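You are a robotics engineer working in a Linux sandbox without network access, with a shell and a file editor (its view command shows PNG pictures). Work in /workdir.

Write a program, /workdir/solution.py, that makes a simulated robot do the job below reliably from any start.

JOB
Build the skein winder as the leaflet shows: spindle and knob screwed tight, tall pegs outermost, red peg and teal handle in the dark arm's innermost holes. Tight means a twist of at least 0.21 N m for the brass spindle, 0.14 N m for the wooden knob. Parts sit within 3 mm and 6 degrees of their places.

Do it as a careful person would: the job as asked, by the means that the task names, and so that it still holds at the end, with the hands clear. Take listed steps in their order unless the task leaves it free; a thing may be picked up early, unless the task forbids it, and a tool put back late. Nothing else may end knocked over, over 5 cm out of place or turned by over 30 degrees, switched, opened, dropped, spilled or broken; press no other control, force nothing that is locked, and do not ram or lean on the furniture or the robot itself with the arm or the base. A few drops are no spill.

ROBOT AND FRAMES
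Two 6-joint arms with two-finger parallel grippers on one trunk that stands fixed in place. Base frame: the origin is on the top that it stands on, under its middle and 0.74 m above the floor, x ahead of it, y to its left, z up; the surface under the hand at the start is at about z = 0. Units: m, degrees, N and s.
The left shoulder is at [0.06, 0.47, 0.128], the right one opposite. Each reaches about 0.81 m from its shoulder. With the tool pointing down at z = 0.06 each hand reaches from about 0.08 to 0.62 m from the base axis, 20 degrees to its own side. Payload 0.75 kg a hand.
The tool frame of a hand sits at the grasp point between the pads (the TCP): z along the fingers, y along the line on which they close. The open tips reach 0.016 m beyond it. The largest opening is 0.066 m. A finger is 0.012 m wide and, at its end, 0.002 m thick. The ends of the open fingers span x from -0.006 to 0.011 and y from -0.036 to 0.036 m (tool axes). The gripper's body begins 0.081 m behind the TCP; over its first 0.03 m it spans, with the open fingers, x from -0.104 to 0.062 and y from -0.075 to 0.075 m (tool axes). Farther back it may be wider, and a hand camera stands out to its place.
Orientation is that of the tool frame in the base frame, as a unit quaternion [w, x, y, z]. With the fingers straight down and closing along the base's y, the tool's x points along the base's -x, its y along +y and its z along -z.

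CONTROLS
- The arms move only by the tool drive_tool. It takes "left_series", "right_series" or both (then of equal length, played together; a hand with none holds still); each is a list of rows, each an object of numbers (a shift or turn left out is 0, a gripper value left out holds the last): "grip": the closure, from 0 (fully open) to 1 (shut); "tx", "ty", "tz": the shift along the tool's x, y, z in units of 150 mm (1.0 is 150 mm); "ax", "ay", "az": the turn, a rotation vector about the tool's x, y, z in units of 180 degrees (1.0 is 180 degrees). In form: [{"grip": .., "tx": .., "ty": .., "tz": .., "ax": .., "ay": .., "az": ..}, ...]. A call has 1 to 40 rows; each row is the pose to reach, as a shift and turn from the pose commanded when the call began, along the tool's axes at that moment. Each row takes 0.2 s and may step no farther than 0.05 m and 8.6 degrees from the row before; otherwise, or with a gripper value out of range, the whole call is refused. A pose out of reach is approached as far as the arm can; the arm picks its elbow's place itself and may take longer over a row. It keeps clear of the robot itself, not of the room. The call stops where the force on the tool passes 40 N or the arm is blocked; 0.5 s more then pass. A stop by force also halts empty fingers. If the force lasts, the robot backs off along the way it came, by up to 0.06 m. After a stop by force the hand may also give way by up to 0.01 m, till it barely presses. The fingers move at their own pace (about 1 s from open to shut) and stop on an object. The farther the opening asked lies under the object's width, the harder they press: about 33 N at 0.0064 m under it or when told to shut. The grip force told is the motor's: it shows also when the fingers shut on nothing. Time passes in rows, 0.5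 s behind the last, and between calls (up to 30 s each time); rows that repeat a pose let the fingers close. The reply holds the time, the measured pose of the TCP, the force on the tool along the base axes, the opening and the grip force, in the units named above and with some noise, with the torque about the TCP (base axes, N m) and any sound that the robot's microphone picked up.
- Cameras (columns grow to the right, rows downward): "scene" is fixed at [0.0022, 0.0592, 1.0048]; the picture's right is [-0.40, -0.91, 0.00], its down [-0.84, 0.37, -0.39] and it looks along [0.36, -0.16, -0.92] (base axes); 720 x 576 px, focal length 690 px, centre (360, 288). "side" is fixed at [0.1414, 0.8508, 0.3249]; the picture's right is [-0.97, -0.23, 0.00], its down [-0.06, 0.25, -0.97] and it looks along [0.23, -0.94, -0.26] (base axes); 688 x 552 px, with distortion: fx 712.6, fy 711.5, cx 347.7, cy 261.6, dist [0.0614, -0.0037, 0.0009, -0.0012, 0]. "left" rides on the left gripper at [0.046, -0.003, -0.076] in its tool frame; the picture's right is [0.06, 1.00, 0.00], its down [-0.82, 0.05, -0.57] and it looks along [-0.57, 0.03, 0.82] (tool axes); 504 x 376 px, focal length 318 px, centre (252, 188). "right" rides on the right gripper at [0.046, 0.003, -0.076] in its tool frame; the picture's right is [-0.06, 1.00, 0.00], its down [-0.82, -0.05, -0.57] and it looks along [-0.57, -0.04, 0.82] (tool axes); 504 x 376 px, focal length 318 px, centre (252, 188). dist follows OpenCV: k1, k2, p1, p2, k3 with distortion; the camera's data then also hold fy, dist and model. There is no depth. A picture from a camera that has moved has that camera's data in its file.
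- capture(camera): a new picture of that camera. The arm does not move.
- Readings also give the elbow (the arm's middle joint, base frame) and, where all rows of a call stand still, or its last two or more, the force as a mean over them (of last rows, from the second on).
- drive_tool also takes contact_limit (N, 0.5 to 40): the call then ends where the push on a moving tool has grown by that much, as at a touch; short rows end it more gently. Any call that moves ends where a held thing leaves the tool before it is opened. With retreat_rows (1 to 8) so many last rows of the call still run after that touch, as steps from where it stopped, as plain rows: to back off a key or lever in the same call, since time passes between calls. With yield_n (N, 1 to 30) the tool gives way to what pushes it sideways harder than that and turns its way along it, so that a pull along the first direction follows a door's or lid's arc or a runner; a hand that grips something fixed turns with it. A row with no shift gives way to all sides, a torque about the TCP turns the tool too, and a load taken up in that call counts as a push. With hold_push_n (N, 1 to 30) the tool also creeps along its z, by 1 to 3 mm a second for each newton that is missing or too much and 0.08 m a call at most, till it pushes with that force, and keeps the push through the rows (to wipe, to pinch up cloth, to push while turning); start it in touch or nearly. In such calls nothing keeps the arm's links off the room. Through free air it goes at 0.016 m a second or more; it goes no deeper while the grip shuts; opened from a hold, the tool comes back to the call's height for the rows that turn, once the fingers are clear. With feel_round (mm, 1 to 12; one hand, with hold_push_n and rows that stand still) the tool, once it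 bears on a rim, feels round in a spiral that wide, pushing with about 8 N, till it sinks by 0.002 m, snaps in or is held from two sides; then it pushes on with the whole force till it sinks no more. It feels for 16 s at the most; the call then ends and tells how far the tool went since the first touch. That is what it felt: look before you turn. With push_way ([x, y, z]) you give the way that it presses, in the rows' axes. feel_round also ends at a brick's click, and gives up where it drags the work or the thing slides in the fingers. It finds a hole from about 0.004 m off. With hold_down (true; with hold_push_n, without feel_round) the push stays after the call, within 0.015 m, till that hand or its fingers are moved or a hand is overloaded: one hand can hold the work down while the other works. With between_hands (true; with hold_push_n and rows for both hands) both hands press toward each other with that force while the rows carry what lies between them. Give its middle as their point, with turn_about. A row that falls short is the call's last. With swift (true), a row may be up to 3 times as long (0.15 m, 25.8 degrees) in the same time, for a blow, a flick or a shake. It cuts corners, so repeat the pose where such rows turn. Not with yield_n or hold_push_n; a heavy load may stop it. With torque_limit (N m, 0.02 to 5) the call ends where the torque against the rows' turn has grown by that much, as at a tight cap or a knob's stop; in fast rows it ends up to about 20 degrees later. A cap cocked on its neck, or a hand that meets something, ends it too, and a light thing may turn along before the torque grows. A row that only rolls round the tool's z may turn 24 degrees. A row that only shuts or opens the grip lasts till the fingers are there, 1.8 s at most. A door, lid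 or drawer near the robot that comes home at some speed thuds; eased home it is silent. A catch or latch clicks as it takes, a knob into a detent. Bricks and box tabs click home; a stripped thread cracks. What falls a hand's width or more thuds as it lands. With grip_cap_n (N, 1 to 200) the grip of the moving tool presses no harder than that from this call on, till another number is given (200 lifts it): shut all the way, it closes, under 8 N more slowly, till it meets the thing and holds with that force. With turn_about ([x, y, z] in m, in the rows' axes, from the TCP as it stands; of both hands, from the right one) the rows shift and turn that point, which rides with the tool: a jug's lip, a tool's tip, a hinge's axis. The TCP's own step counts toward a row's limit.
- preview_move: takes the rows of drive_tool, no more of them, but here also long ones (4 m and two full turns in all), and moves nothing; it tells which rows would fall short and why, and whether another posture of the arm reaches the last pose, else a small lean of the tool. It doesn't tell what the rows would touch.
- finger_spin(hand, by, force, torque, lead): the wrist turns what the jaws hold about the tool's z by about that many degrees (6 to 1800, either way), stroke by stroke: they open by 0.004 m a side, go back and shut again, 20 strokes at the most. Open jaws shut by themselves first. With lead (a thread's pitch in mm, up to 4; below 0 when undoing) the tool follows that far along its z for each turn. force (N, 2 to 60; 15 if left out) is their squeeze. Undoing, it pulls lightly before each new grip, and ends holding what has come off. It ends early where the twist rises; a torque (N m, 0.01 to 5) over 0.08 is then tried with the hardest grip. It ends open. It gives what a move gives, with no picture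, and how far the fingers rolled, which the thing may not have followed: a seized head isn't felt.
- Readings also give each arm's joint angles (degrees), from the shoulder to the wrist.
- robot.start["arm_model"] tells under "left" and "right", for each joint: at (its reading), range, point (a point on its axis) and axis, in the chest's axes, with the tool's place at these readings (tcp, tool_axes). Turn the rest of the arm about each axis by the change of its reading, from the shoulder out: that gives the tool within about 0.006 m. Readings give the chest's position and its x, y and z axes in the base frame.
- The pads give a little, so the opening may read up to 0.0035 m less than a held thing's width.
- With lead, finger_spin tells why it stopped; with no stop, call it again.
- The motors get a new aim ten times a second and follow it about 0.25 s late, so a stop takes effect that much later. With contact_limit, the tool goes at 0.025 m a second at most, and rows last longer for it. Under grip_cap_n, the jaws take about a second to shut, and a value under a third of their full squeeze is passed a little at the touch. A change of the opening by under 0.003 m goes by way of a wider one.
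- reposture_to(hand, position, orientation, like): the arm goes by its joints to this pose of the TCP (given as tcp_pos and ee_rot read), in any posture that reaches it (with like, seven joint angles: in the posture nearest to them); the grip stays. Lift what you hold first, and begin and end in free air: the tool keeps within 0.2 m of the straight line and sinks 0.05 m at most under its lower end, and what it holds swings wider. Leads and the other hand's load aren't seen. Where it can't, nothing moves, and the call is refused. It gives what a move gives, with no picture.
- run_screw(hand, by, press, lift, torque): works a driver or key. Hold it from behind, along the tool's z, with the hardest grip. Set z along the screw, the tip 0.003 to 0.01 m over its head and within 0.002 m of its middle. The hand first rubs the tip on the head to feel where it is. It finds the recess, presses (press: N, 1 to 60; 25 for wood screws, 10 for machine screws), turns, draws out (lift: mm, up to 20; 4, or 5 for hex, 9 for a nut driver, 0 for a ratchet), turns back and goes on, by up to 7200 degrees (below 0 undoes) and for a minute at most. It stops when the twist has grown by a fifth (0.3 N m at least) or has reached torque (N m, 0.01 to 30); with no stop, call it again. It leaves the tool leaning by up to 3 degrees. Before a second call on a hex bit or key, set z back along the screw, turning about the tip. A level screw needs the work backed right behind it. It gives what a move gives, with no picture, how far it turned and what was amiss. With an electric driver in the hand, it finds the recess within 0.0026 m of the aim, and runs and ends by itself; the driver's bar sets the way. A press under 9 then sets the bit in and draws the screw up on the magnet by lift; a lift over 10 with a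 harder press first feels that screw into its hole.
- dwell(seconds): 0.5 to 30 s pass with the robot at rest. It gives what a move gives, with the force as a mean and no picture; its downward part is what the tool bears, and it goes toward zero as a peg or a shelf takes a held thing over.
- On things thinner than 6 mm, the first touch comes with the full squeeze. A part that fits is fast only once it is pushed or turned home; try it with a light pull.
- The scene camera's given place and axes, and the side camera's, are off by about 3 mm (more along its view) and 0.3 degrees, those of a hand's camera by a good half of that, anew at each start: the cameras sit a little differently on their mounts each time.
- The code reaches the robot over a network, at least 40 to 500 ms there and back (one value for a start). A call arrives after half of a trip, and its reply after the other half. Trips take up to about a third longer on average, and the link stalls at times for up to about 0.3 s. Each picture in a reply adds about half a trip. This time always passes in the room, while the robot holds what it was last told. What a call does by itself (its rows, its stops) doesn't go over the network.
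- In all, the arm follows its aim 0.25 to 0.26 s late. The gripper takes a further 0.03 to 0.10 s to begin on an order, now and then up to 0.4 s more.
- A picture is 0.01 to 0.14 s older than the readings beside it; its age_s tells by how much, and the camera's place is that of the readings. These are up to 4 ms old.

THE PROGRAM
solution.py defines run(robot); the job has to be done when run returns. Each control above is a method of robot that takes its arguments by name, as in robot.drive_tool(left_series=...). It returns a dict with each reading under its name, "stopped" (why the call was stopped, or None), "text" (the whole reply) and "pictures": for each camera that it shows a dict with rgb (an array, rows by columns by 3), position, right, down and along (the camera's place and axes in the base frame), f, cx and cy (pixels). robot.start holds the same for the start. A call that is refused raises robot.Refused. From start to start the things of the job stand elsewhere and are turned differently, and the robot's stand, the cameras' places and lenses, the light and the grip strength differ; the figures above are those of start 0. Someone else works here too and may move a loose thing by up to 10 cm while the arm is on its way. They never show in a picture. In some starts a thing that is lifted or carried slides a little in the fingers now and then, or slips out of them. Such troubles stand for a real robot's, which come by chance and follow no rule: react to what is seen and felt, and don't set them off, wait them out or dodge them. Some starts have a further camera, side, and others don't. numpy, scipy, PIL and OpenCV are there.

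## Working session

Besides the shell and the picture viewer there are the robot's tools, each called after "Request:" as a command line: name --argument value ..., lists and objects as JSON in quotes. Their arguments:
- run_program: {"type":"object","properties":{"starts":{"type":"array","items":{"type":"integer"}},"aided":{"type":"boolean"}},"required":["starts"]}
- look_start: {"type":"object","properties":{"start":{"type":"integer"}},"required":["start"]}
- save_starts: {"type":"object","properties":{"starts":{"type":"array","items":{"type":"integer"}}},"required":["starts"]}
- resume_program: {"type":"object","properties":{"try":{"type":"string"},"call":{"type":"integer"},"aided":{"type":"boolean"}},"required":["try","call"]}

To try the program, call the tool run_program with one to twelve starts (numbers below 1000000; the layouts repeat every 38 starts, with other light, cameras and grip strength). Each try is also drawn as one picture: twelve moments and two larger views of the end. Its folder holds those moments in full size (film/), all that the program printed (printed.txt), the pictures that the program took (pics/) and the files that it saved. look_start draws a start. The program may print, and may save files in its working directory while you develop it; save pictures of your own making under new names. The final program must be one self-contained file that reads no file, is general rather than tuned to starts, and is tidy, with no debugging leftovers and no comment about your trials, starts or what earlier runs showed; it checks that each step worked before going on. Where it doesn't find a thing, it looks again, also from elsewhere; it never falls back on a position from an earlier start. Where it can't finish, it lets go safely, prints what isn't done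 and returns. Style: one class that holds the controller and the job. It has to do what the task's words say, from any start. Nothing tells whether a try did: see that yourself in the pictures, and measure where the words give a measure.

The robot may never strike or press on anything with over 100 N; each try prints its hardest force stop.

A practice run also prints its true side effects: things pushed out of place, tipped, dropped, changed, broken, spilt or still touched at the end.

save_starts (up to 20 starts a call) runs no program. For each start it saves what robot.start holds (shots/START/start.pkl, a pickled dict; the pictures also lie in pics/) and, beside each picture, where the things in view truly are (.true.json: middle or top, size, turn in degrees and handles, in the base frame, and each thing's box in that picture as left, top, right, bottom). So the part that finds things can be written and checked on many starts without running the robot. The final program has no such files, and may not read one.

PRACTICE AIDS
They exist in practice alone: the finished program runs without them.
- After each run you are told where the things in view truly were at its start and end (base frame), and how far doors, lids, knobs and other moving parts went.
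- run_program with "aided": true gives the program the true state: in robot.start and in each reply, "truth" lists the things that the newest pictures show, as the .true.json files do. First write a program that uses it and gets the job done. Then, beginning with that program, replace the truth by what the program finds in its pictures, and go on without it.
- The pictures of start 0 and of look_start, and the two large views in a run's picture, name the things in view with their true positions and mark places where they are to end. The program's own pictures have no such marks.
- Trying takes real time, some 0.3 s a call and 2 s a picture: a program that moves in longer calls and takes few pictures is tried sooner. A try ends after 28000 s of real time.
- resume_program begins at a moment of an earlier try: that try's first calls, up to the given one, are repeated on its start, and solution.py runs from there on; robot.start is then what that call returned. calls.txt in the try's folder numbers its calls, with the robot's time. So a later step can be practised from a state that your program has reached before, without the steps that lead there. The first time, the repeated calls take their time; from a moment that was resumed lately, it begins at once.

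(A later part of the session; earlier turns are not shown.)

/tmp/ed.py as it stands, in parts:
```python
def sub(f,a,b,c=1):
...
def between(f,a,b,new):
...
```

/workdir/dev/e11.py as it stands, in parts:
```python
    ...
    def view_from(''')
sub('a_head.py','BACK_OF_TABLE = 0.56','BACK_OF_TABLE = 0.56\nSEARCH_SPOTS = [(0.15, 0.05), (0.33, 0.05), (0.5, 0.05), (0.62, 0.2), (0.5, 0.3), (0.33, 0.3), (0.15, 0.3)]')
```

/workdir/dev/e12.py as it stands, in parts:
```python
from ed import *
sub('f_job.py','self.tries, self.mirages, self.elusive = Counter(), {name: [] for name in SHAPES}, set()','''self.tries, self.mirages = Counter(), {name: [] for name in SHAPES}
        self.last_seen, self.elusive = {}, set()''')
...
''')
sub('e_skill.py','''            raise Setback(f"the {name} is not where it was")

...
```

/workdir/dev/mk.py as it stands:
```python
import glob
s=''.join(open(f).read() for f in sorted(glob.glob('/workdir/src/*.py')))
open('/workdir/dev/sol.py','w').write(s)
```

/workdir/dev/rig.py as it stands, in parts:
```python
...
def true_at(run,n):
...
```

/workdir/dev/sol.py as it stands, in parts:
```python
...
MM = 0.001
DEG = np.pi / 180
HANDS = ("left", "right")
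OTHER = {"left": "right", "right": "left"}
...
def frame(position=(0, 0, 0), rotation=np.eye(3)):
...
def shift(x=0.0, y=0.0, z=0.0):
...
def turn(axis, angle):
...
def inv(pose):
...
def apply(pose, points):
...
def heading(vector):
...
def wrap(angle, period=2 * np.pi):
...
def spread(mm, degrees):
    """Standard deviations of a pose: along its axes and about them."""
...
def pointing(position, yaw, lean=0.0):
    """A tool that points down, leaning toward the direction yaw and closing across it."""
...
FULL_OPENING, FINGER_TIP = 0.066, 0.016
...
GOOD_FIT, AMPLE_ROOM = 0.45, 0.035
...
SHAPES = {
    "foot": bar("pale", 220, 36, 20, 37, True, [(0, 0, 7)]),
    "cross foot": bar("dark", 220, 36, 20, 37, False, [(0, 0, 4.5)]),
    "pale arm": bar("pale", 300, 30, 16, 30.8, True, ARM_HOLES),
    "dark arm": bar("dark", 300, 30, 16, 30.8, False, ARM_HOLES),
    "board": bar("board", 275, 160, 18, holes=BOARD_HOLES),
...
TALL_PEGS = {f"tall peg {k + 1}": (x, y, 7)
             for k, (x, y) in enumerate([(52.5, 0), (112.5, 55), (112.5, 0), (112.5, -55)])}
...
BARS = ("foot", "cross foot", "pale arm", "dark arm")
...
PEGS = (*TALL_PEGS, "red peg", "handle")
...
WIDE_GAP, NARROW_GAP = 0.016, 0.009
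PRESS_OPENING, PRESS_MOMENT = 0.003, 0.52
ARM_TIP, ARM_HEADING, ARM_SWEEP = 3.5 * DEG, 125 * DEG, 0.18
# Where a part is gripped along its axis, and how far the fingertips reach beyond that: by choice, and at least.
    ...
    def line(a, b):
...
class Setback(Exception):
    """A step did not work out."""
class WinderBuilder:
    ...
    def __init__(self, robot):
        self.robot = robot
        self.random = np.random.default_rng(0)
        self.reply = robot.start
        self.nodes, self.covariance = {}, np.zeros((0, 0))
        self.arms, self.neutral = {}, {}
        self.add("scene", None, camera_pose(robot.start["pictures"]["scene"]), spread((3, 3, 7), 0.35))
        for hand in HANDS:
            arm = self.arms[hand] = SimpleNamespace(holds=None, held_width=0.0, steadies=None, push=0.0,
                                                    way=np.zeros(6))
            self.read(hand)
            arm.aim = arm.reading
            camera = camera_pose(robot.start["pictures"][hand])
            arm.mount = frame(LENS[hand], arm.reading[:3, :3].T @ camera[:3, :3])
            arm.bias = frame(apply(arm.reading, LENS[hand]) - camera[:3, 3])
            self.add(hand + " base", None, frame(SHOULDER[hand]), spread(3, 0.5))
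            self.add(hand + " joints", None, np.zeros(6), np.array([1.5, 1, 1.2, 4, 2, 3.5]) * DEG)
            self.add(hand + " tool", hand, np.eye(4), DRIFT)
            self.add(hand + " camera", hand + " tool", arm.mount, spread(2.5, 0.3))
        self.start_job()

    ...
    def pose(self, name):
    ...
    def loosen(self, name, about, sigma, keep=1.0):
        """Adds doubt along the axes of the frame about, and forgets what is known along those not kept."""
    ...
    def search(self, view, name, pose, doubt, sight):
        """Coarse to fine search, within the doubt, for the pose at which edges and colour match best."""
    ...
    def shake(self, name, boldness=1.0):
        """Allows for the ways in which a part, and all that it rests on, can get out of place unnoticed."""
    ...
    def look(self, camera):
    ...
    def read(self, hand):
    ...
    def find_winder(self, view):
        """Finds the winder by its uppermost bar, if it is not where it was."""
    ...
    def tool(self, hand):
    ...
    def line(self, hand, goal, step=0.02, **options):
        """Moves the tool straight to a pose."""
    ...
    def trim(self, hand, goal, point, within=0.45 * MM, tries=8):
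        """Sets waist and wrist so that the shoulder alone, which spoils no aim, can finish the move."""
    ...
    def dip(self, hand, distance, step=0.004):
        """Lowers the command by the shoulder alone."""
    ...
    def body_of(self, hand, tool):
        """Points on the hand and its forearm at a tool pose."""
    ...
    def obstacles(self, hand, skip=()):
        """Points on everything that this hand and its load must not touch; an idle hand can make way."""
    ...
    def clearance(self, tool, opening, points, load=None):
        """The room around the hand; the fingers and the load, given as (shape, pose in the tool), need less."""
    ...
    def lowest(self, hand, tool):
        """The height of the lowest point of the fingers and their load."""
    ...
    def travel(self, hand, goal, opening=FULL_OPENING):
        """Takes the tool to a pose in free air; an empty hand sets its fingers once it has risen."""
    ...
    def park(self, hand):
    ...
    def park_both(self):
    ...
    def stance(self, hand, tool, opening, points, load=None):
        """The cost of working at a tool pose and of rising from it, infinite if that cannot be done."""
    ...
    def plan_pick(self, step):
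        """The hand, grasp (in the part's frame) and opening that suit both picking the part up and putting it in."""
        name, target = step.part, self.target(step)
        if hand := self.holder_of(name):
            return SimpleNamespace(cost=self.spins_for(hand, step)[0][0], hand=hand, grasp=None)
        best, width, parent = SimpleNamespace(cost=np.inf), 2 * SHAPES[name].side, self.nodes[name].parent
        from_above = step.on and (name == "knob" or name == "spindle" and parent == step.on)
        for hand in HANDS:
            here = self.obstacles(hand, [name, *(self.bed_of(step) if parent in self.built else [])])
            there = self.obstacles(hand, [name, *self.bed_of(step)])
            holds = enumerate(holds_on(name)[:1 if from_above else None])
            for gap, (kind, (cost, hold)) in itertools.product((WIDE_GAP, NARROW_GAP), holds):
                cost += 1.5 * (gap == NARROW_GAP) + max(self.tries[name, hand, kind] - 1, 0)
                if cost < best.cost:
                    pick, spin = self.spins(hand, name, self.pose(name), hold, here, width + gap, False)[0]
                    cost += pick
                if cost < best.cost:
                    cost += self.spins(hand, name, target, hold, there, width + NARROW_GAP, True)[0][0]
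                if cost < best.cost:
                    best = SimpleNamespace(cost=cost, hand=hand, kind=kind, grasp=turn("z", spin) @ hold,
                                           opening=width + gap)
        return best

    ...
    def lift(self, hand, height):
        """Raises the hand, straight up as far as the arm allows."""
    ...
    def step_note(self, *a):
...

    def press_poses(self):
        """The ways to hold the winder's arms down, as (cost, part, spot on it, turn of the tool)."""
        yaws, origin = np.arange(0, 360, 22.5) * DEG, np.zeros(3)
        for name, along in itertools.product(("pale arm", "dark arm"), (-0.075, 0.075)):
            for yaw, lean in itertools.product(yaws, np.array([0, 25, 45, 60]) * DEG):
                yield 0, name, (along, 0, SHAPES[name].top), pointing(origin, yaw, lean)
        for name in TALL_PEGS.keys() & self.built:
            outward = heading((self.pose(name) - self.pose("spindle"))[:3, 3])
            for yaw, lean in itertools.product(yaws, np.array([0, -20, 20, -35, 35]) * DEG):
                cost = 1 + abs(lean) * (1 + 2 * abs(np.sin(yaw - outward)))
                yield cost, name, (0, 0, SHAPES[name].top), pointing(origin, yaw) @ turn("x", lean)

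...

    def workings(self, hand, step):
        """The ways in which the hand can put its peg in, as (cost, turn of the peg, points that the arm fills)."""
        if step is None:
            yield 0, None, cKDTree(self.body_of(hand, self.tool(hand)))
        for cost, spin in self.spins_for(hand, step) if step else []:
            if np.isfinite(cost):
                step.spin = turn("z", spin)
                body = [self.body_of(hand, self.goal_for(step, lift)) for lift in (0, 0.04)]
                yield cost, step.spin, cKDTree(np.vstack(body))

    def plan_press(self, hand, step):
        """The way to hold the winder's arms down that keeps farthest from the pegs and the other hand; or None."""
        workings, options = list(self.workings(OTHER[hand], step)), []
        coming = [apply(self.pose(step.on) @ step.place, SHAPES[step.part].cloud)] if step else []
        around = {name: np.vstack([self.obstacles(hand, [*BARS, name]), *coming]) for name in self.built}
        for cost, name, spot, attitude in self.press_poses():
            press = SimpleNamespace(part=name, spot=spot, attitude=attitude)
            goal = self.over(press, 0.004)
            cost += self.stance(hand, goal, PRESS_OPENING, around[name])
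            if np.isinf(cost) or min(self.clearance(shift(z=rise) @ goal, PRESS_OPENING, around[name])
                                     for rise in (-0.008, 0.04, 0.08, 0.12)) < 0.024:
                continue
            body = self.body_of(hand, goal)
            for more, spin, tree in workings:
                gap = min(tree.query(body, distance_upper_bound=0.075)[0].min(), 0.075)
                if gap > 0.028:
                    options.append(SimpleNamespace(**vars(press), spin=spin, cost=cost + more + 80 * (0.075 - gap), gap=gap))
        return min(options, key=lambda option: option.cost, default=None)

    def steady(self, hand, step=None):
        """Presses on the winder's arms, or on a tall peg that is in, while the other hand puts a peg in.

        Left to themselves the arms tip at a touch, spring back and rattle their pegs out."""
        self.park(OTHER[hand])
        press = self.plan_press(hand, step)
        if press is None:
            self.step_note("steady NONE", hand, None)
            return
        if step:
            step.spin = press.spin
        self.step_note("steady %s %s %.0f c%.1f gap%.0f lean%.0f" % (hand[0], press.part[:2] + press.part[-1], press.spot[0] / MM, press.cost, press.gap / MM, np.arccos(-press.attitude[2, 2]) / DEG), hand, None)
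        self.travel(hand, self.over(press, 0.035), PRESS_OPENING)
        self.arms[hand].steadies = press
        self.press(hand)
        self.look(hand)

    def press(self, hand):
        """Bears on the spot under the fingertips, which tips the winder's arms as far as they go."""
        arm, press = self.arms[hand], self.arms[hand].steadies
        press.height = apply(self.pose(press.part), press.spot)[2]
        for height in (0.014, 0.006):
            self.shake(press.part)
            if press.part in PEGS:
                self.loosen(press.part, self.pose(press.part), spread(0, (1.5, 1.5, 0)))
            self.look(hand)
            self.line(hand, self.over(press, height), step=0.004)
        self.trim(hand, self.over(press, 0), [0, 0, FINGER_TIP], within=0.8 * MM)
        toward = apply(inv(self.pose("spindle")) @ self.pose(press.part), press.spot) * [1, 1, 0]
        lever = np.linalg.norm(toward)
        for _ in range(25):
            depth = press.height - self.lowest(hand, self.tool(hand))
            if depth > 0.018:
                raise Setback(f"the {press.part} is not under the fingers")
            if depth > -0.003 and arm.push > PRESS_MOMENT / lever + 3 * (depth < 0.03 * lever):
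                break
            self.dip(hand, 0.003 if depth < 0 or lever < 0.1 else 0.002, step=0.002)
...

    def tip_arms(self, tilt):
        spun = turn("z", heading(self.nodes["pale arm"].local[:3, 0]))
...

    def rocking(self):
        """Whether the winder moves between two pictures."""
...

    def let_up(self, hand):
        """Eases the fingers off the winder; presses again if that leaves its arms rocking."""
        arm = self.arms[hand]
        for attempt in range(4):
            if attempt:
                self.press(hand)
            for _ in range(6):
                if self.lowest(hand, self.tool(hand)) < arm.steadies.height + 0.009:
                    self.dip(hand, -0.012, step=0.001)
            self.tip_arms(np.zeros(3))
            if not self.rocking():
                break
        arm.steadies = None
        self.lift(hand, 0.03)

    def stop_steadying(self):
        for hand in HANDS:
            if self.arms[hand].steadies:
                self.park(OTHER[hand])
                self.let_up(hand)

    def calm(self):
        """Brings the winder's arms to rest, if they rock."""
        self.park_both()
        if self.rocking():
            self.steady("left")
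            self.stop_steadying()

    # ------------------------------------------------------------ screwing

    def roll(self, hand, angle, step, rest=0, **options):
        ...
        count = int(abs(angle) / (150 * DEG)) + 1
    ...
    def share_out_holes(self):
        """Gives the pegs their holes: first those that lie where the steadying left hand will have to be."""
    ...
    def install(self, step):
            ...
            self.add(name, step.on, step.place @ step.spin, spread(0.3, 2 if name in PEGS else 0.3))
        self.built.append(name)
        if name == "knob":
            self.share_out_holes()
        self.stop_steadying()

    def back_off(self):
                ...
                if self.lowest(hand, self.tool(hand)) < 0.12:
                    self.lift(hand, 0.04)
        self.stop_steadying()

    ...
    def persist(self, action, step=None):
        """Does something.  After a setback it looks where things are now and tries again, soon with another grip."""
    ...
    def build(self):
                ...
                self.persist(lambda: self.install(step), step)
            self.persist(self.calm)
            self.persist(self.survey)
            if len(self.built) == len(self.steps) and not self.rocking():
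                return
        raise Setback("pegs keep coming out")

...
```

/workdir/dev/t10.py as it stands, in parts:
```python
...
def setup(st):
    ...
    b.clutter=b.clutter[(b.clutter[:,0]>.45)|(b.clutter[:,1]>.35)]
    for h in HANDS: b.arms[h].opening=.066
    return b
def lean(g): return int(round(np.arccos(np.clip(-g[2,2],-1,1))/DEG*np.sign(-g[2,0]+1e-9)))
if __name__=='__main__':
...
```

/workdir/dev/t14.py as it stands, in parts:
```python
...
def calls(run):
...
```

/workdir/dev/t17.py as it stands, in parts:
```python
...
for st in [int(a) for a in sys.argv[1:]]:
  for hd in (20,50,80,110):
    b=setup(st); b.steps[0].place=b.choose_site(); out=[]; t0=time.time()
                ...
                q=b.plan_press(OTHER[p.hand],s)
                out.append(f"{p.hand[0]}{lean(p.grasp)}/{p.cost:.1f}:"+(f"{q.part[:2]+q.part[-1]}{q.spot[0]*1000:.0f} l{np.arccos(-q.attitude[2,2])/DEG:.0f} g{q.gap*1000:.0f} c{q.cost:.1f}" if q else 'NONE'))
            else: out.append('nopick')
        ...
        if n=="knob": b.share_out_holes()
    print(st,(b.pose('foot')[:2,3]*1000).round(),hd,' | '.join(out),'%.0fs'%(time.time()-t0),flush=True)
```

```bash
cd /workdir/dev; cat > t26.py <<'EOF'
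import sys; from rig import *
for run in sys.argv[1:]:
    C=calls(run); L=open(f'/workdir/runs/{run}/log.txt').read().split('\n')
    ev=[(int(l.split()[0]),l) for l in L if re.search('steady|pressed|stir',l)]
    for i,(n,l) in enumerate(ev):
        if 'steady l ta' not in l: continue
        end=next(m for m,x in ev[i:] if 'stir' in x); print(run,l,[x for m,x in ev if m==end])
        last=None; R={}; pr=next(m for m,x in ev[i:] if 'pressed' in x)
        for k in range(n,end+1):
            kind,arg,t=C[k]
            if kind!='capture':
                R={m[1]:ast.literal_eval(m[2]) for m in re.finditer(r'^((?:left|right)_[a-z_ ]+|t): (.*)$',t,re.M)}; continue
            S=true_at(run,k); p=np.array(R['left_tcp_pos'])*1000
            peg=min(S['tall peg'],key=lambda q:np.hypot(q[0]-p[0],q[1]-p[1])); c=np.array(S['pale arm'][0][:2])
            u=(np.array(peg[:2])-c)/np.linalg.norm(np.array(peg[:2])-c)
            row='%d %s arm y%d t%d | peg r%.0f z%d y%d t%d | tcp rad%.1f tan%.1f z%.1f Fz%.0f'%(k,arg[12],*S['pale arm'][0][3:],np.linalg.norm(np.array(peg[:2])-c),*peg[2:],(p[:2]-c)@u,(p[:2]-c)@[-u[1],u[0]],p[2],R['left_ft_force'][2])
            if k<pr+3 or k>end-12: print('   ',row)
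EOF
python3 t26.py 041_start14 041_start27 | awk 'NR<90'
```

```text
041_start14 1036 . steady l ta1 0 c2.4 gap74 lean20  ['1197 . stir 0.288 ']
    1039 l arm y-67 t1 | peg r135 z98 y-36 t1 | tcp rad134.3 tan1.3 z197.2 Fz2
    1041 l arm y-67 t1 | peg r135 z98 y-36 t1 | tcp rad138.2 tan0.8 z176.3 Fz1
    1051 l arm y-68 t4 | peg r135 z90 y-36 t2 | tcp rad134.8 tan1.1 z155.7 Fz7
    1186 r arm y-72 t5 | peg r136 z90 y-39 t7 | tcp rad136.5 tan5.7 z154.3 Fz7
    1189 r arm y-72 t5 | peg r136 z90 y-39 t7 | tcp rad136.6 tan5.8 z154.3 Fz7
    1195 s arm y-67 t1 | peg r134 z98 y-48 t2 | tcp rad139.5 tan-0.9 z176.9 Fz0
    1197 s arm y-68 t0 | peg r135 z99 y-51 t1 | tcp rad139.9 tan0.4 z177.1 Fz-1
041_start14 1400 . steady l ta3 0 c1.4 gap75 lean0  ['1467 . stir 0.012 ']
    1404 l arm y-41 t1 | peg r135 z99 y177 t1 | tcp rad138.5 tan-2.3 z197.0 Fz1
    1406 l arm y-41 t1 | peg r135 z99 y177 t1 | tcp rad139.2 tan-0.9 z170.0 Fz4
    1424 l arm y-41 t4 | peg r137 z89 y177 t2 | tcp rad139.2 tan-1.4 z153.2 Fz5
    1458 r arm y-41 t5 | peg r136 z89 y177 t3 | tcp rad139.1 tan-1.7 z152.6 Fz6
    1465 s arm y-41 t0 | peg r135 z99 y176 t0 | tcp rad140.4 tan1.6 z182.0 Fz2
    1467 s arm y-41 t0 | peg r135 z99 y176 t0 | tcp rad140.5 tan1.8 z182.2 Fz1
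041_start14 1494 . steady l ta1 0 c1.3 gap75 lean0  ['1561 . stir 0.012 ']
    1497 l arm y-41 t0 | peg r136 z99 y-28 t0 | tcp rad132.3 tan-2.5 z194.8 Fz2
    1499 l arm y-41 t0 | peg r136 z99 y-28 t0 | tcp rad137.5 tan-5.4 z177.1 Fz2
    1509 l arm y-41 t4 | peg r136 z90 y-28 t0 | tcp rad135.6 tan-4.8 z152.6 Fz4
    1550 r arm y-42 t5 | peg r135 z90 y-28 t1 | tcp rad134.9 tan-3.4 z151.9 Fz6
    1553 r arm y-42 t5 | peg r135 z90 y-28 t1 | tcp rad134.8 tan-4.2 z151.9 Fz6
    1559 s arm y-42 t0 | peg r135 z99 y-28 t0 | tcp rad137.7 tan-4.7 z174.3 Fz-1
    1561 s arm y-42 t0 | peg r135 z99 y-28 t0 | tcp rad137.7 tan-4.7 z174.6 Fz-2
041_start14 1595 . steady l ta3 0 c3.2 gap73 lean20  ['1640 . stir 0.766 ']
    1598 l arm y-42 t0 | peg r135 z99 y176 t0 | tcp rad142.5 tan1.1 z192.1 Fz2
    1600 l arm y-42 t0 | peg r135 z99 y176 t0 | tcp rad142.4 tan4.2 z176.9 Fz2
    1611 l arm y-43 t4 | peg r134 z89 y176 t1 | tcp rad140.9 tan5.7 z151.2 Fz5
    1631 r arm y-46 t5 | peg r135 z89 y176 t5 | tcp rad141.0 tan9.4 z150.7 Fz7
    1638 s arm y-46 t1 | peg r139 z101 y-103 t5 | tcp rad139.4 tan17.3 z169.1 Fz2
    1640 s arm y-54 t0 | peg r135 z100 y-54 t1 | tcp rad136.1 tan34.9 z169.4 Fz-1
041_start14 2046 . steady l ta1 0 c1.5 gap75 lean0  ['2089 . stir 0.010 ']
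    2049 l arm y-87 t0 | peg r135 z98 y19 t0 | tcp rad137.4 tan-5.7 z194.4 Fz1
    2051 l arm y-87 t0 | peg r135 z98 y19 t0 | tcp rad139.8 tan-4.2 z176.6 Fz2
    2061 l arm y-87 t4 | peg r135 z90 y19 t0 | tcp rad138.4 tan-2.0 z153.5 Fz5
    2080 r arm y-88 t5 | peg r135 z90 y19 t1 | tcp rad138.1 tan-1.4 z153.0 Fz5
    2087 s arm y-87 t0 | peg r135 z99 y19 t0 | tcp rad142.1 tan-1.5 z176.9 Fz0
    2089 s arm y-87 t0 | peg r135 z99 y19 t0 | tcp rad142.1 tan-1.5 z177.1 Fz-1
041_start14 2111 . steady l ta1 0 c4.2 gap61 lean35  ['2173 . stir 0.010 ']
    2114 l arm y-87 t0 | peg r135 z99 y19 t0 | tcp rad140.0 tan4.0 z198.4 Fz2
    2116 l arm y-87 t0 | peg r135 z99 y19 t0 | tcp rad141.9 tan4.5 z175.3 Fz4
    2128 l arm y-89 t5 | peg r134 z90 y19 t1 | tcp rad139.2 tan8.9 z151.0 Fz5
    2162 r arm y-90 t5 | peg r134 z90 y19 t2 | tcp rad139.2 tan10.5 z151.1 Fz4
    2165 r arm y-90 t5 | peg r134 z90 y19 t2 | tcp rad139.2 tan10.4 z151.1 Fz5
    2171 s arm y-90 t0 | peg r135 z99 y20 t0 | tcp rad141.6 tan14.5 z175.7 Fz-1
    2173 s arm y-90 t0 | peg r135 z99 y20 t0 | tcp rad141.7 tan14.6 z175.8 Fz-0
041_start27 1061 . steady l ta1 0 c2.9 gap75 lean20  ['1200 . stir 0.443 ']
    1064 l arm y-68 t0 | peg r136 z99 y-23 t0 | tcp rad143.3 tan-0.9 z195.6 Fz0
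    1066 l arm y-68 t0 | peg r136 z99 y-23 t0 | tcp rad143.8 tan-3.3 z177.7 Fz4
    1077 l arm y-69 t5 | peg r134 z90 y-23 t1 | tcp rad144.4 tan-1.8 z153.5 Fz6
    1189 r arm y-73 t5 | peg r135 z90 y-18 t5 | tcp rad145.4 tan2.7 z152.9 Fz6
    1192 r arm y-73 t5 | peg r135 z90 y-18 t6 | tcp rad145.6 tan2.9 z152.8 Fz7
    1198 s arm y-71 t0 | peg r133 z100 y69 t3 | tcp rad149.6 tan5.6 z177.1 Fz0
    1200 s arm y-69 t0 | peg r136 z100 y52 t3 | tcp rad148.9 tan-4.5 z177.3 Fz1
041_start27 1241 . steady l ta1 0 c1.4 gap75 lean0  ['1307 . stir 0.015 ']
    1244 l arm y-79 t0 | peg r136 z99 y174 t0 | tcp rad140.6 tan-1.7 z198.9 Fz-4
    1246 l arm y-79 t0 | peg r136 z99 y174 t0 | tcp rad142.4 tan-3.8 z179.3 Fz3
    1256 l arm y-79 t5 | peg r136 z89 y174 t1 | tcp rad144.7 tan-3.0 z154.4 Fz4
    1296 r arm y-80 t5 | peg r135 z89 y174 t1 | tcp rad143.8 tan-3.2 z154.0 Fz7
    1299 r arm y-80 t5 | peg r135 z89 y174 t1 | tcp rad143.8 tan-3.1 z153.8 Fz6
    1305 s arm y-79 t0 | peg r135 z99 y174 t0 | tcp rad147.8 tan-1.8 z179.1 Fz1
    1307 s arm y-79 t0 | peg r135 z99 y174 t0 | tcp rad147.8 tan-1.4 z179.6 Fz-0
041_start27 1334 . steady l ta3 0 c2.9 gap75 lean35  ['1386 . stir 0.639 ']
    1338 l arm y-79 t0 | peg r136 z99 y119 t0 | tcp rad138.9 tan12.9 z196.0 Fz2
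    1340 l arm y-79 t0 | peg r136 z99 y119 t0 | tcp rad140.1 tan10.3 z179.6 Fz3
    1353 l arm y-80 t4 | peg r135 z90 y118 t1 | tcp rad142.0 tan12.7 z151.7 Fz4
    1375 r arm y-84 t4 | peg r135 z90 y119 t6 | tcp rad142.7 tan17.1 z151.1 Fz5
    1384 s arm y-87 t0 | peg r134 z101 y116 t0 | tcp rad138.8 tan31.3 z174.9 Fz-4
    1386 s arm y-93 t0 | peg r130 z101 y144 t9 | tcp rad136.1 tan41.2 z176.1 Fz-4
```

```bash
cd /workdir/dev; python3 - <<'EOF'
from rig import *
for run,ns in (('041_start14',(1050,1423,1508,1610,2060,2127)),('041_start27',(1076,1255,1352))):
    C=calls(run)
    for n in ns:
        R={m[1]:ast.literal_eval(m[2]) for m in re.finditer(r'^((?:left|right)_[a-z_ ]+|t): (.*)$',C[n][2],re.M)}
        w,x,y,z=R['left_ee_rot']; M=Rotation.from_quat([x,y,z,w]).as_matrix(); c=np.array(true_at(run,n)['pale arm'][0][:2])/1000
        o=heading(np.array(R['left_tcp_pos'][:2])-c)
        print(run,n,'edge-vs-radial %.0f'%(wrap(heading(M[:,0])-o,np.pi)/DEG),'lean %.0f'%(np.arccos(-M[2,2])/DEG),R['left_gripper_width'])
EOF
./sm 041_start27 1422 | cut -c1-1500; ./sm 041_start14 1786 1845 | cut -c1-600; grep -n "tall peg" ../runs/041_start27/truth.log | awk -F'[: ]' '$2>1420' | sed -E 's/^[0-9]+:([0-9]+).*tall peg:(\[[^]]*\]).*/\1 \2/' | awk 'NR%4==1' | head -20
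```

```text
041_start14 1050 edge-vs-radial -4 lean 23 0.0041
041_start14 1423 edge-vs-radial 83 lean 3 0.0024
041_start14 1508 edge-vs-radial -27 lean 4 0.0025
041_start14 1610 edge-vs-radial -31 lean 17 0.0022
041_start14 2060 edge-vs-radial 17 lean 4 0.002
041_start14 2127 edge-vs-radial -31 lean 34 0.0029
041_start27 1076 edge-vs-radial -17 lean 20 0.0027
041_start27 1255 edge-vs-radial 16 lean 4 0.0037
041_start27 1352 edge-vs-radial -12 lean 34 0.0023
== /workdir/runs/041_start27/
1422 inspected tall peg 1 [False, False] -0.0 -0.0 z1.0 r0 0 0 P-2 | 1431 inspected tall peg 4 [False, False] -0.0 0.0 z1.0 r0 0 0 P-10 | 1434 CALM 1 90 | 1434 DONE red peg t=2376 | 1437 examined tall peg 1 False True  | 1439 examined tall peg 1 False True  | 1441 examined tall peg 1 True True  | 
1441 PART tall peg 1 l -48 z101 g9 c7.2 REST | 1465 H 13.0 -5.6 z5.5 r-3 -10 -6 P-1 | 1468 S 1.3 -1.3 z-6.0 r-6 -7 0 P-1 | 1473 SETBACK the tall peg 1 is not where it was  | 1480 examined tall peg 1 False False  | 1482 examined tall peg 1 False False  | 1507 examined tall peg 1 True True  | 1511 examined tall peg 1 False True  | 1514 examined tall peg 1 True True  | 1518 examined tall peg 1 False True  | 1522 examined tall peg 1 True True  | 1522 SETBACK the tall peg 1 cannot be picked up  | 1528 examined tall peg 1 False False  | 1532 examined tall peg 1 True True  | 1537 examined tall peg 1 False False  | 1541 examined tall peg 1 True True  | 1541 SETBACK the tall peg 1 cannot be picked up  | 1552 inspected tall peg 3 [True, True] 0.3 0.1 z1.5 r-0 -0 -0 P-9 | 1556 examined tall peg 1 False False  | 1560 examined tall peg 1 True True  | 1565 examined tall peg 1 True False  | 1569 examined tall peg 1 True True  | 1569 SETBACK the tall peg 1 cannot be picked up  | 1575 examined tall peg 1 False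 False  | 1579 examined tall peg 1 True True  | 1584 examined tall peg 1 False False  | 1588 examined tall peg 1 True True  | 1588 SETBACK the tall peg 1 cannot be picked up  | 1594 examined tall peg 1 False False  | 1598 examined tall peg 1 True True  | 1603 examined tall peg 1 False False  | 1607 examined tall peg 1 True True  | 1607 SETBACK the tall peg 1 cannot be picked up  | 1614 examined tall peg 1 True False  | 1618 examined tall peg 1 True True  | 1623 examined tall peg 1 False 
== /workdir/runs/041_start14/
1786 examined tall peg 1 True True  | 
1786 PART tall peg 1 r -48 z101 g16 c4.6 REST | 1806 way 82  | 1813 H 0.0 -1.6 z14.6 r-0 -0 -0 P0 | 1832 S 2.2 -1.8 z2.0 r-0 0 0 P5 | 1839 released 1.8 -1.8 z0.0 r0 0 0 P-7 | 1845 examined tall peg 1 True True  | 
1845 PART tall peg 1 l 0 z100 g16 c-0.2  | 
1457 [(119, -27, 99, -162.0, 0), (388, -45, 99, -20.0, 0), (334, -146, 25, -152.0, 90), (277, 132, 8, -44.0, 88)]
1461 [(119, -27, 99, 130.0, 0), (388, -45, 99, -51.0, 0), (334, -146, 25, -152.0, 90), (192, 216, 88, 102.0, 35)]
1466 [(119, -27, 99, 130.0, 0), (388, -45, 99, -51.0, 0), (334, -146, 25, -152.0, 90), (197, 212, 54, 107.0, 32)]
1471 [(119, -27, 99, 130.0, 0), (388, -45, 99, -51.0, 0), (334, -146, 25, -152.0, 90), (129, 385, 8, 140.0, 89)]
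```

```bash
cd /workdir/dev; ls ../runs/041_start27 | grep -E 'o_1(2[4-5]|4[3-7])' | tr '\n' ' '; python3 mont.py v.png 3 0.7 ../runs/041_start27/o_124[46]_left.jpg ../runs/041_start27/o_1256_left.jpg ../runs/041_start27/o_14{37,41,73}_*.jpg
```

```text
o_1244_left.jpg o_1246_left.jpg o_1256_left.jpg o_1259_right.jpg o_1431_right.jpg o_1437_left.jpg o_1439_left.jpg o_1441_left.jpg o_1443_left.jpg o_1446_left.jpg o_1459_left.jpg o_1463_left.jpg o_1465_left.jpg o_1473_left.jpg o_1476_scene.jpg 
```

View /workdir/dev/v.png

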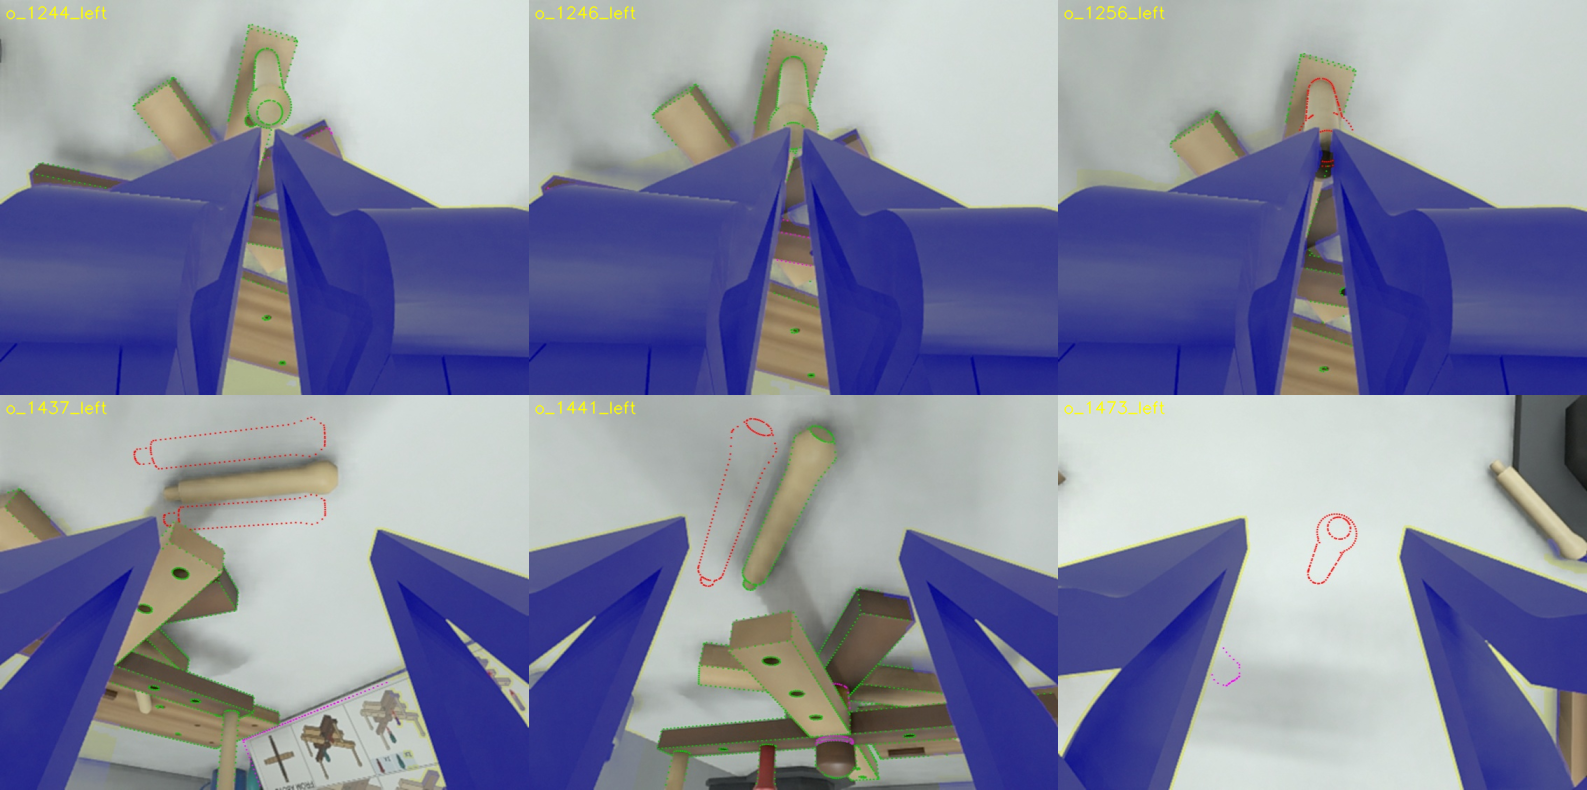

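```bash
cd /workdir/dev; cat > e13.py <<'EOF'
from ed import *
between('e_skill.py','    def press_poses(','    def workings(','''    def press_poses(self, on_pegs):
        """The ways to hold the winder's arms down, as (cost, part, spot on it, turn of the tool).

        A peg is pressed from straight above, or at most from outside: a push from the side would cock it."""
        yaws, origin = np.arange(0, 360, 22.5) * DEG, np.zeros(3)
        for name, along in itertools.product(("pale arm", "dark arm"), (-0.075, -0.038, 0.038, 0.075)):
            for yaw, lean in itertools.product(yaws, np.array([0, 25, 45, 60] if abs(along) > 0.05 else [0, 10]) * DEG):
                yield 1.5 * (abs(along) < 0.05), name, (along, 0, SHAPES[name].top), pointing(origin, yaw, lean)
        for name in TALL_PEGS.keys() & self.built if on_pegs else ():
            top, outward = np.array([0, 0, SHAPES[name].top]), heading((self.pose(name) - self.pose("spindle"))[:3, 3])
            for yaw in yaws:
                yield 1, name, top, pointing(origin, yaw)
            for side, lean in itertools.product((-1, 1), (15 * DEG, 30 * DEG)):
                yield 4 + lean, name, top, pointing(origin, outward + side * np.pi / 2) @ turn("x", side * lean)

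    def over(self, press, height):
        """The tool pose so far over the spot to press on."""
        return frame(apply(self.pose(press.part), press.spot) + [0, 0, height]) @ press.attitude @ shift(z=-FINGER_TIP)

''')
between('e_skill.py','    def plan_press(','    def press(','''    def plan_press(self, hand, step):
        """The way to hold the winder's arms down that keeps farthest from the pegs and the other hand; or None."""
        workings, options = list(self.workings(OTHER[hand], step)), []
        pegs = {name: apply(self.pose(name), SHAPES[name].cloud) for name in PEGS if name in self.built}
        if step:
            pegs[step.part] = apply(self.pose(step.on) @ step.place, SHAPES[step.part].cloud)
        points = self.obstacles(hand, [*BARS, *pegs])
        for cost, name, spot, attitude in self.press_poses(on_pegs=step is not None):
            press = SimpleNamespace(part=name, spot=spot, attitude=attitude)
            goal, others = self.over(press, 0.004), np.vstack([self.fixtures, *(pegs[n] for n in pegs if n != name)])
            cost += self.stance(hand, goal, PRESS_OPENING, points)
            if np.isinf(cost):
                continue
            room = min(self.clearance(shift(z=rise) @ goal, PRESS_OPENING, others) for rise in (-0.006, 0.04, 0.08))
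            body = self.body_of(hand, goal)
            for more, spin, tree in workings if room > 0.02 else ():
                gap = min(tree.query(body, distance_upper_bound=0.07)[0].min(), 0.07)
                if gap > 0.028:
                    total = cost + more + 80 * (0.07 - gap) + 100 * max(AMPLE_ROOM - room, 0)
                    options.append(SimpleNamespace(**vars(press), spin=spin, cost=total, gap=gap, room=room))
        return min(options, key=lambda option: option.cost, default=None)

    def steady(self, hand, step=None):
        """Presses on the winder's arms, or on a tall peg that is in, while the other hand puts a peg in.

        Left to themselves the arms tip at a touch, spring back and rattle their pegs out."""
        self.park(OTHER[hand])
        press = self.plan_press(hand, step)
        if press is None:
            self.step_note("steady NONE", hand, None)
            return False
        if step:
            step.spin = press.spin
        self.step_note("steady %s %s %.0f c%.1f g%.0f r%.0f l%.0f" % (hand[0], press.part[:2] + press.part[-1], press.spot[0] / MM, press.cost, press.gap / MM, press.room / MM, np.arccos(-press.attitude[2, 2]) / DEG), hand, None)
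        self.travel(hand, self.over(press, 0.035), PRESS_OPENING)
        self.press(hand, press)
        self.look(hand)
        return True

''')
between('e_skill.py','    def press(','    def tip_arms(','''    def press(self, hand, press):
        """Bears on the spot under the fingertips, which tips the winder's arms as far as they go."""
        arm = self.arms[hand]
        arm.steadies, press.height = press, apply(self.pose(press.part), press.spot)[2]
        for height in (0.014, 0.006):
            self.shake(press.part)
            if press.part in PEGS:
                self.loosen(press.part, self.pose(press.part), spread(0, (1.5, 1.5, 0)))
            if self.look(hand).seen.get(press.part) is False and press.part in PEGS and height > 0.01:
                raise Setback(f"the {press.part} is not where it was")
            self.line(hand, self.over(press, height), step=0.004)
        self.trim(hand, self.over(press, 0), [0, 0, FINGER_TIP], within=0.8 * MM)
        toward = apply(inv(self.pose("spindle")) @ self.pose(press.part), press.spot) * [1, 1, 0]
        lever = np.linalg.norm(toward)
        for _ in range(25):
            depth = press.height - self.lowest(hand, self.tool(hand))
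            if depth > 0.018:
                raise Setback(f"the {press.part} is not under the fingers")
            if depth > -0.003 and arm.push > PRESS_MOMENT / lever + 3 * (depth < 0.03 * lever):
                break
            self.dip(hand, 0.003 if depth < 0 or lever < 0.1 else 0.002, step=0.002)
        self.tip_arms(np.cross([0, 0, (1.8 + 20 * lever) * DEG], toward) / lever)
        self.step_note("pressed d%.1f P%.1f" % (depth / MM, arm.push), hand, None)

''')
between('e_skill.py','    def let_up(','    # ------------------------------------------------------------ screwing','''    def let_up(self, hand):
        """Eases the fingers off the winder.  A peg under them is first drawn upright, so that it does not snap back."""
        arm, press = self.arms[hand], self.arms[hand].steadies
        if press.part in PEGS and arm.push > 1 and press.height - self.lowest(hand, self.tool(hand)) < 0.016:
            self.shake(press.part)
            self.look(hand)
            tips = apply(self.tool(hand), [0, 0, FINGER_TIP])
            upright = shift(*(self.pose(press.part)[:3, 3] - tips)[:2]) @ self.tool(hand)
            self.step_note("upright %s" % ((upright - self.tool(hand))[:2, 3] / MM).round(1), hand, None)
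            self.trim(hand, upright, [0, 0, FINGER_TIP], within=2.5 * MM, tries=4)
        for _ in range(6):
            if self.lowest(hand, self.tool(hand)) < press.height + 0.009:
                self.dip(hand, -0.012, step=0.001)
        self.tip_arms(np.zeros(3))
        arm.steadies = None
        self.lift(hand, 0.03)

    def calm(self):
        """Takes the steadying hand off the winder and brings its arms to rest; tells whether they were rocking."""
        for attempt in range(4):
            for hand in HANDS:
                if self.arms[hand].steadies:
                    self.park(OTHER[hand])
                    self.let_up(hand)
            if attempt == 3 or not set(PEGS) & set(self.built) or not self.rocking():
                return attempt > 0
            self.find_winder(self.look("scene"))
            any(self.steady(hand) for hand in HANDS if not self.arms[hand].holds)

''')
sub('a_head.py','ARM_TIP, ARM_HEADING, ARM_SWEEP = 3.5 * DEG, 125 * DEG, 0.18','ARM_HEADING, ARM_SWEEP = 125 * DEG, 0.18')
sub('f_job.py','''        self.built.append(name)
        if name == "knob":
            self.share_out_holes()
        self.stop_steadying()
''','''        if name not in self.built:
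            self.built.append(name)
        if name == "knob":
            self.share_out_holes()
        if self.calm():
            raise Setback("the winder was rocking")
''')
sub('f_job.py','''                    self.lift(hand, 0.04)
        self.stop_steadying()''','''                    self.lift(hand, 0.04)
        self.calm()''')
sub('f_job.py','''            self.persist(self.calm)
            self.persist(self.survey)
            if len(self.built) == len(self.steps) and not self.rocking():
                return''','''            self.persist(self.survey)
            if not self.persist(self.calm) and len(self.built) == len(self.steps):
                return''')
sub('f_job.py','''        self.park_both()
        for name in PEGS:
            if name in self.built:''','''        self.park_both()
        if self.calm():
            self.park_both()
        for name in PEGS:
            if name in self.built:''')
sub('e_skill.py','''                cost += 1.5 * (gap == NARROW_GAP) + max(self.tries[name, hand, kind] - 1, 0)
''','''                cost += 1.5 * (gap == NARROW_GAP) + max(self.tries[name, hand, kind] - 1, 0)
                cost += 5 * (droops and hold[2, 3] > 0.08)
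''')
sub('e_skill.py','''        for hand in HANDS:
            here = self''','''        droops = name in TALL_PEGS and self.pose(name)[2, 2] < 0.7
        for hand in HANDS:
            here = self''')
EOF
python3 e13.py; python3 mk.py; grep -n "stop_steadying\|ARM_TIP" sol.py
sed -i 's/ g{q.gap\*1000:.0f} c/ g{q.gap*1000:.0f} r{q.room*1000:.0f} c/' t17.py; sed -i 's/(20,50,80,110)/(50,75,90,105)/' t17.py
python3 - <<'EOF'
s=open('/workdir/dev/t17.py').read()
s=s.replace("    print(st,","    for h in HANDS:\n        q=b.plan_press(h,None); out.append(f'{q.part[:2]}{q.spot[0]*1000:.0f} l{np.arccos(-q.attitude[2,2])/DEG:.0f} r{q.room*1000:.0f}' if q else 'NONE')\n    print(st,")
open('/workdir/dev/t17.py','w').write(s)
EOF
(timeout 500 python3 t17.py 0 3 > a.txt 2>&1 &) ; timeout 500 python3 t17.py 22 14; sleep 10; cat a.txt
```

```text
22 [250. -43.] 50 r0/0.2:pam75 l60 g70 r54 c1.2 | r24/2.1:ta10 l0 g65 r44 c2.9 | r0/-0.0:ta20 l0 g70 r60 c1.1 | r0/0.1:ta10 l0 g70 r51 c1.4 | r0/0.7:NONE | r0/0.2:ta10 l0 g63 r39 c2.6 | pa-75 l25 r20 | pa75 l25 r21 8s
22 [250. -43.] 75 r24/1.8:NONE | r0/0.3:dam-75 l60 g70 r46 c1.8 | r0/0.2:ta20 l0 g70 r33 c1.8 | r0/-0.2:ta10 l0 g70 r60 c1.2 | r0/0.8:NONE | r0/0.2:ta20 l0 g55 r26 c4.2 | pa-75 l25 r20 | pa-75 l25 r20 8s
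22 [250. -43.] 90 r12/1.4:NONE | r0/0.4:dam-75 l25 g70 r35 c1.1 | r0/0.9:ta20 l0 g70 r36 c2.1 | r0/-0.1:ta10 l0 g70 r60 c1.3 | r0/0.8:NONE | r0/0.1:ta20 l0 g49 r29 c4.4 | pa-75 l25 r21 | pa75 l25 r21 7s
22 [250. -43.] 105 r12/0.9:dam-75 l60 g45 r54 c3.4 | r0/0.2:dam-75 l25 g70 r55 c0.5 | r12/1.3:ta10 l0 g63 r60 c2.7 | r0/-0.0:ta10 l0 g70 r60 c1.4 | r0/0.7:dam-75 l60 g55 r21 c4.6 | r0/0.1:NONE | pa75 l25 r20 | pa75 l25 r20 7s
14 [280. -24.] 50 r12/0.8:pam75 l60 g70 r54 c1.3 | r24/2.3:ta10 l0 g50 r48 c3.6 | r0/-0.0:ta20 l0 g70 r60 c1.2 | r0/0.1:ta10 l0 g70 r60 c1.3 | r12/1.1:NONE | r0/0.8:ta10 l0 g63 r60 c3.0 | pa-75 l25 r20 | NONE 9s
14 [280. -24.] 75 r24/2.0:dam75 l60 g30 r34 c5.3 | r0/0.3:dam-75 l25 g70 r29 c1.4 | r0/1.1:ta20 l0 g70 r47 c1.6 | r0/-0.2:ta10 l0 g70 r60 c1.2 | r12/1.5:NONE | r0/0.7:ta20 l0 g55 r46 c3.5 | pa-75 l25 r20 | pa-75 l60 r21 9s
14 [280. -24.] 90 r24/1.9:NONE | r0/0.2:dam-75 l25 g70 r35 c0.6 | r12/1.2:ta20 l0 g70 r42 c1.4 | r0/-0.1:ta10 l0 g70 r60 c1.3 | r12/0.8:NONE | r12/2.4:ta20 l0 g46 r38 c4.5 | pa-75 l25 r21 | NONE 10s
14 [280. -24.] 105 r24/2.0:dam-75 l60 g60 r54 c2.4 | r0/0.1:dam-75 l25 g70 r55 c0.5 | r12/2.0:ta20 l0 g68 r32 c4.5 | r0/-0.0:ta10 l0 g70 r60 c1.4 | r12/0.8:dam-75 l60 g58 r21 c4.6 | r24/3.4:ta10 l0 g32 r60 c5.2 | pa75 l25 r20 | pa-75 l60 r21 11s
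0 [310. -24.] 50 r12/0.9:pam75 l45 g69 r60 c1.8 | r24/2.8:ta10 l0 g50 r60 c4.2 | r0/-0.1:ta20 l0 g70 r60 c1.6 | r0/0.1:ta10 l0 g70 r60 c1.3 | r12/2.6:NONE | r0/0.3:ta10 l0 g63 r60 c2.9 | pa-75 l25 r20 | NONE 9s
0 [310. -24.] 75 r24/2.5:dam75 l60 g30 r48 c5.9 | r0/0.2:dam-75 l25 g68 r30 c1.7 | r12/1.2:ta20 l0 g70 r60 c1.3 | r0/-0.2:ta10 l0 g70 r60 c1.2 | r12/1.6:NONE | r0/0.2:ta20 l0 g60 r51 c2.7 | pa-75 l25 r20 | pa-75 l60 r21 9s
0 [310. -24.] 90 r24/2.2:NONE | r0/0.2:dam-75 l25 g70 r35 c0.7 | r12/1.8:ta20 l0 g70 r60 c2.2 | r0/-0.1:ta10 l0 g70 r60 c1.3 | r0/0.4:NONE | r0/0.6:ta20 l0 g55 r42 c3.8 | pa-75 l25 r21 | NONE 9s
0 [310. -24.] 105 r24/2.0:dam-75 l45 g29 r60 c5.5 | r0/0.1:dam-75 l25 g70 r55 c0.5 | r24/2.3:ta10 l0 g60 r60 c2.6 | r0/-0.0:ta10 l0 g70 r60 c1.4 | r0/0.3:dam-75 l60 g55 r21 c5.6 | r0/0.9:NONE | pa75 l25 r20 | NONE 9s
3 [340. -14.] 50 r12/0.9:pam75 l60 g70 r54 c1.4 | r-48/3.3:pam-75 l45 g68 r38 c2.8 | r0/-0.1:ta20 l0 g70 r60 c2.1 | r0/0.5:ta10 l0 g70 r60 c2.1 | r0/0.8:NONE | nopick | pa-75 l25 r20 | pa-75 l25 r20 9s
3 [340. -14.] 75 r0/0.1:dam-75 l45 g70 r60 c1.0 | r36/3.1:ta10 l0 g29 r60 c5.9 | r0/-0.0:ta20 l0 g70 r60 c1.4 | r12/1.3:ta10 l0 g70 r60 c2.1 | r0/0.3:NONE | nopick | pa-75 l25 r20 | pa-75 l25 r20 9s
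3 [340. -14.] 90 r-48/3.1:dam75 l60 g63 r50 c3.2 | r0/0.2:dam-75 l45 g70 r35 c0.8 | r24/2.3:ta20 l0 g70 r60 c1.6 | r0/-0.1:ta10 l0 g70 r60 c1.3 | r0/0.2:NONE | nopick | pa-75 l25 r21 | pa75 l25 r21 10s
3 [340. -14.] 105 r24/2.4:dam-75 l60 g48 r54 c6.0 | r0/0.1:dam-75 l25 g70 r55 c0.5 | r24/2.8:ta10 l0 g60 r60 c3.5 | r0/0.0:ta10 l0 g70 r60 c1.4 | r0/0.2:dam-75 l60 g55 r21 c4.7 | nopick | pa75 l25 r20 | pa75 l25 r20 9s
```

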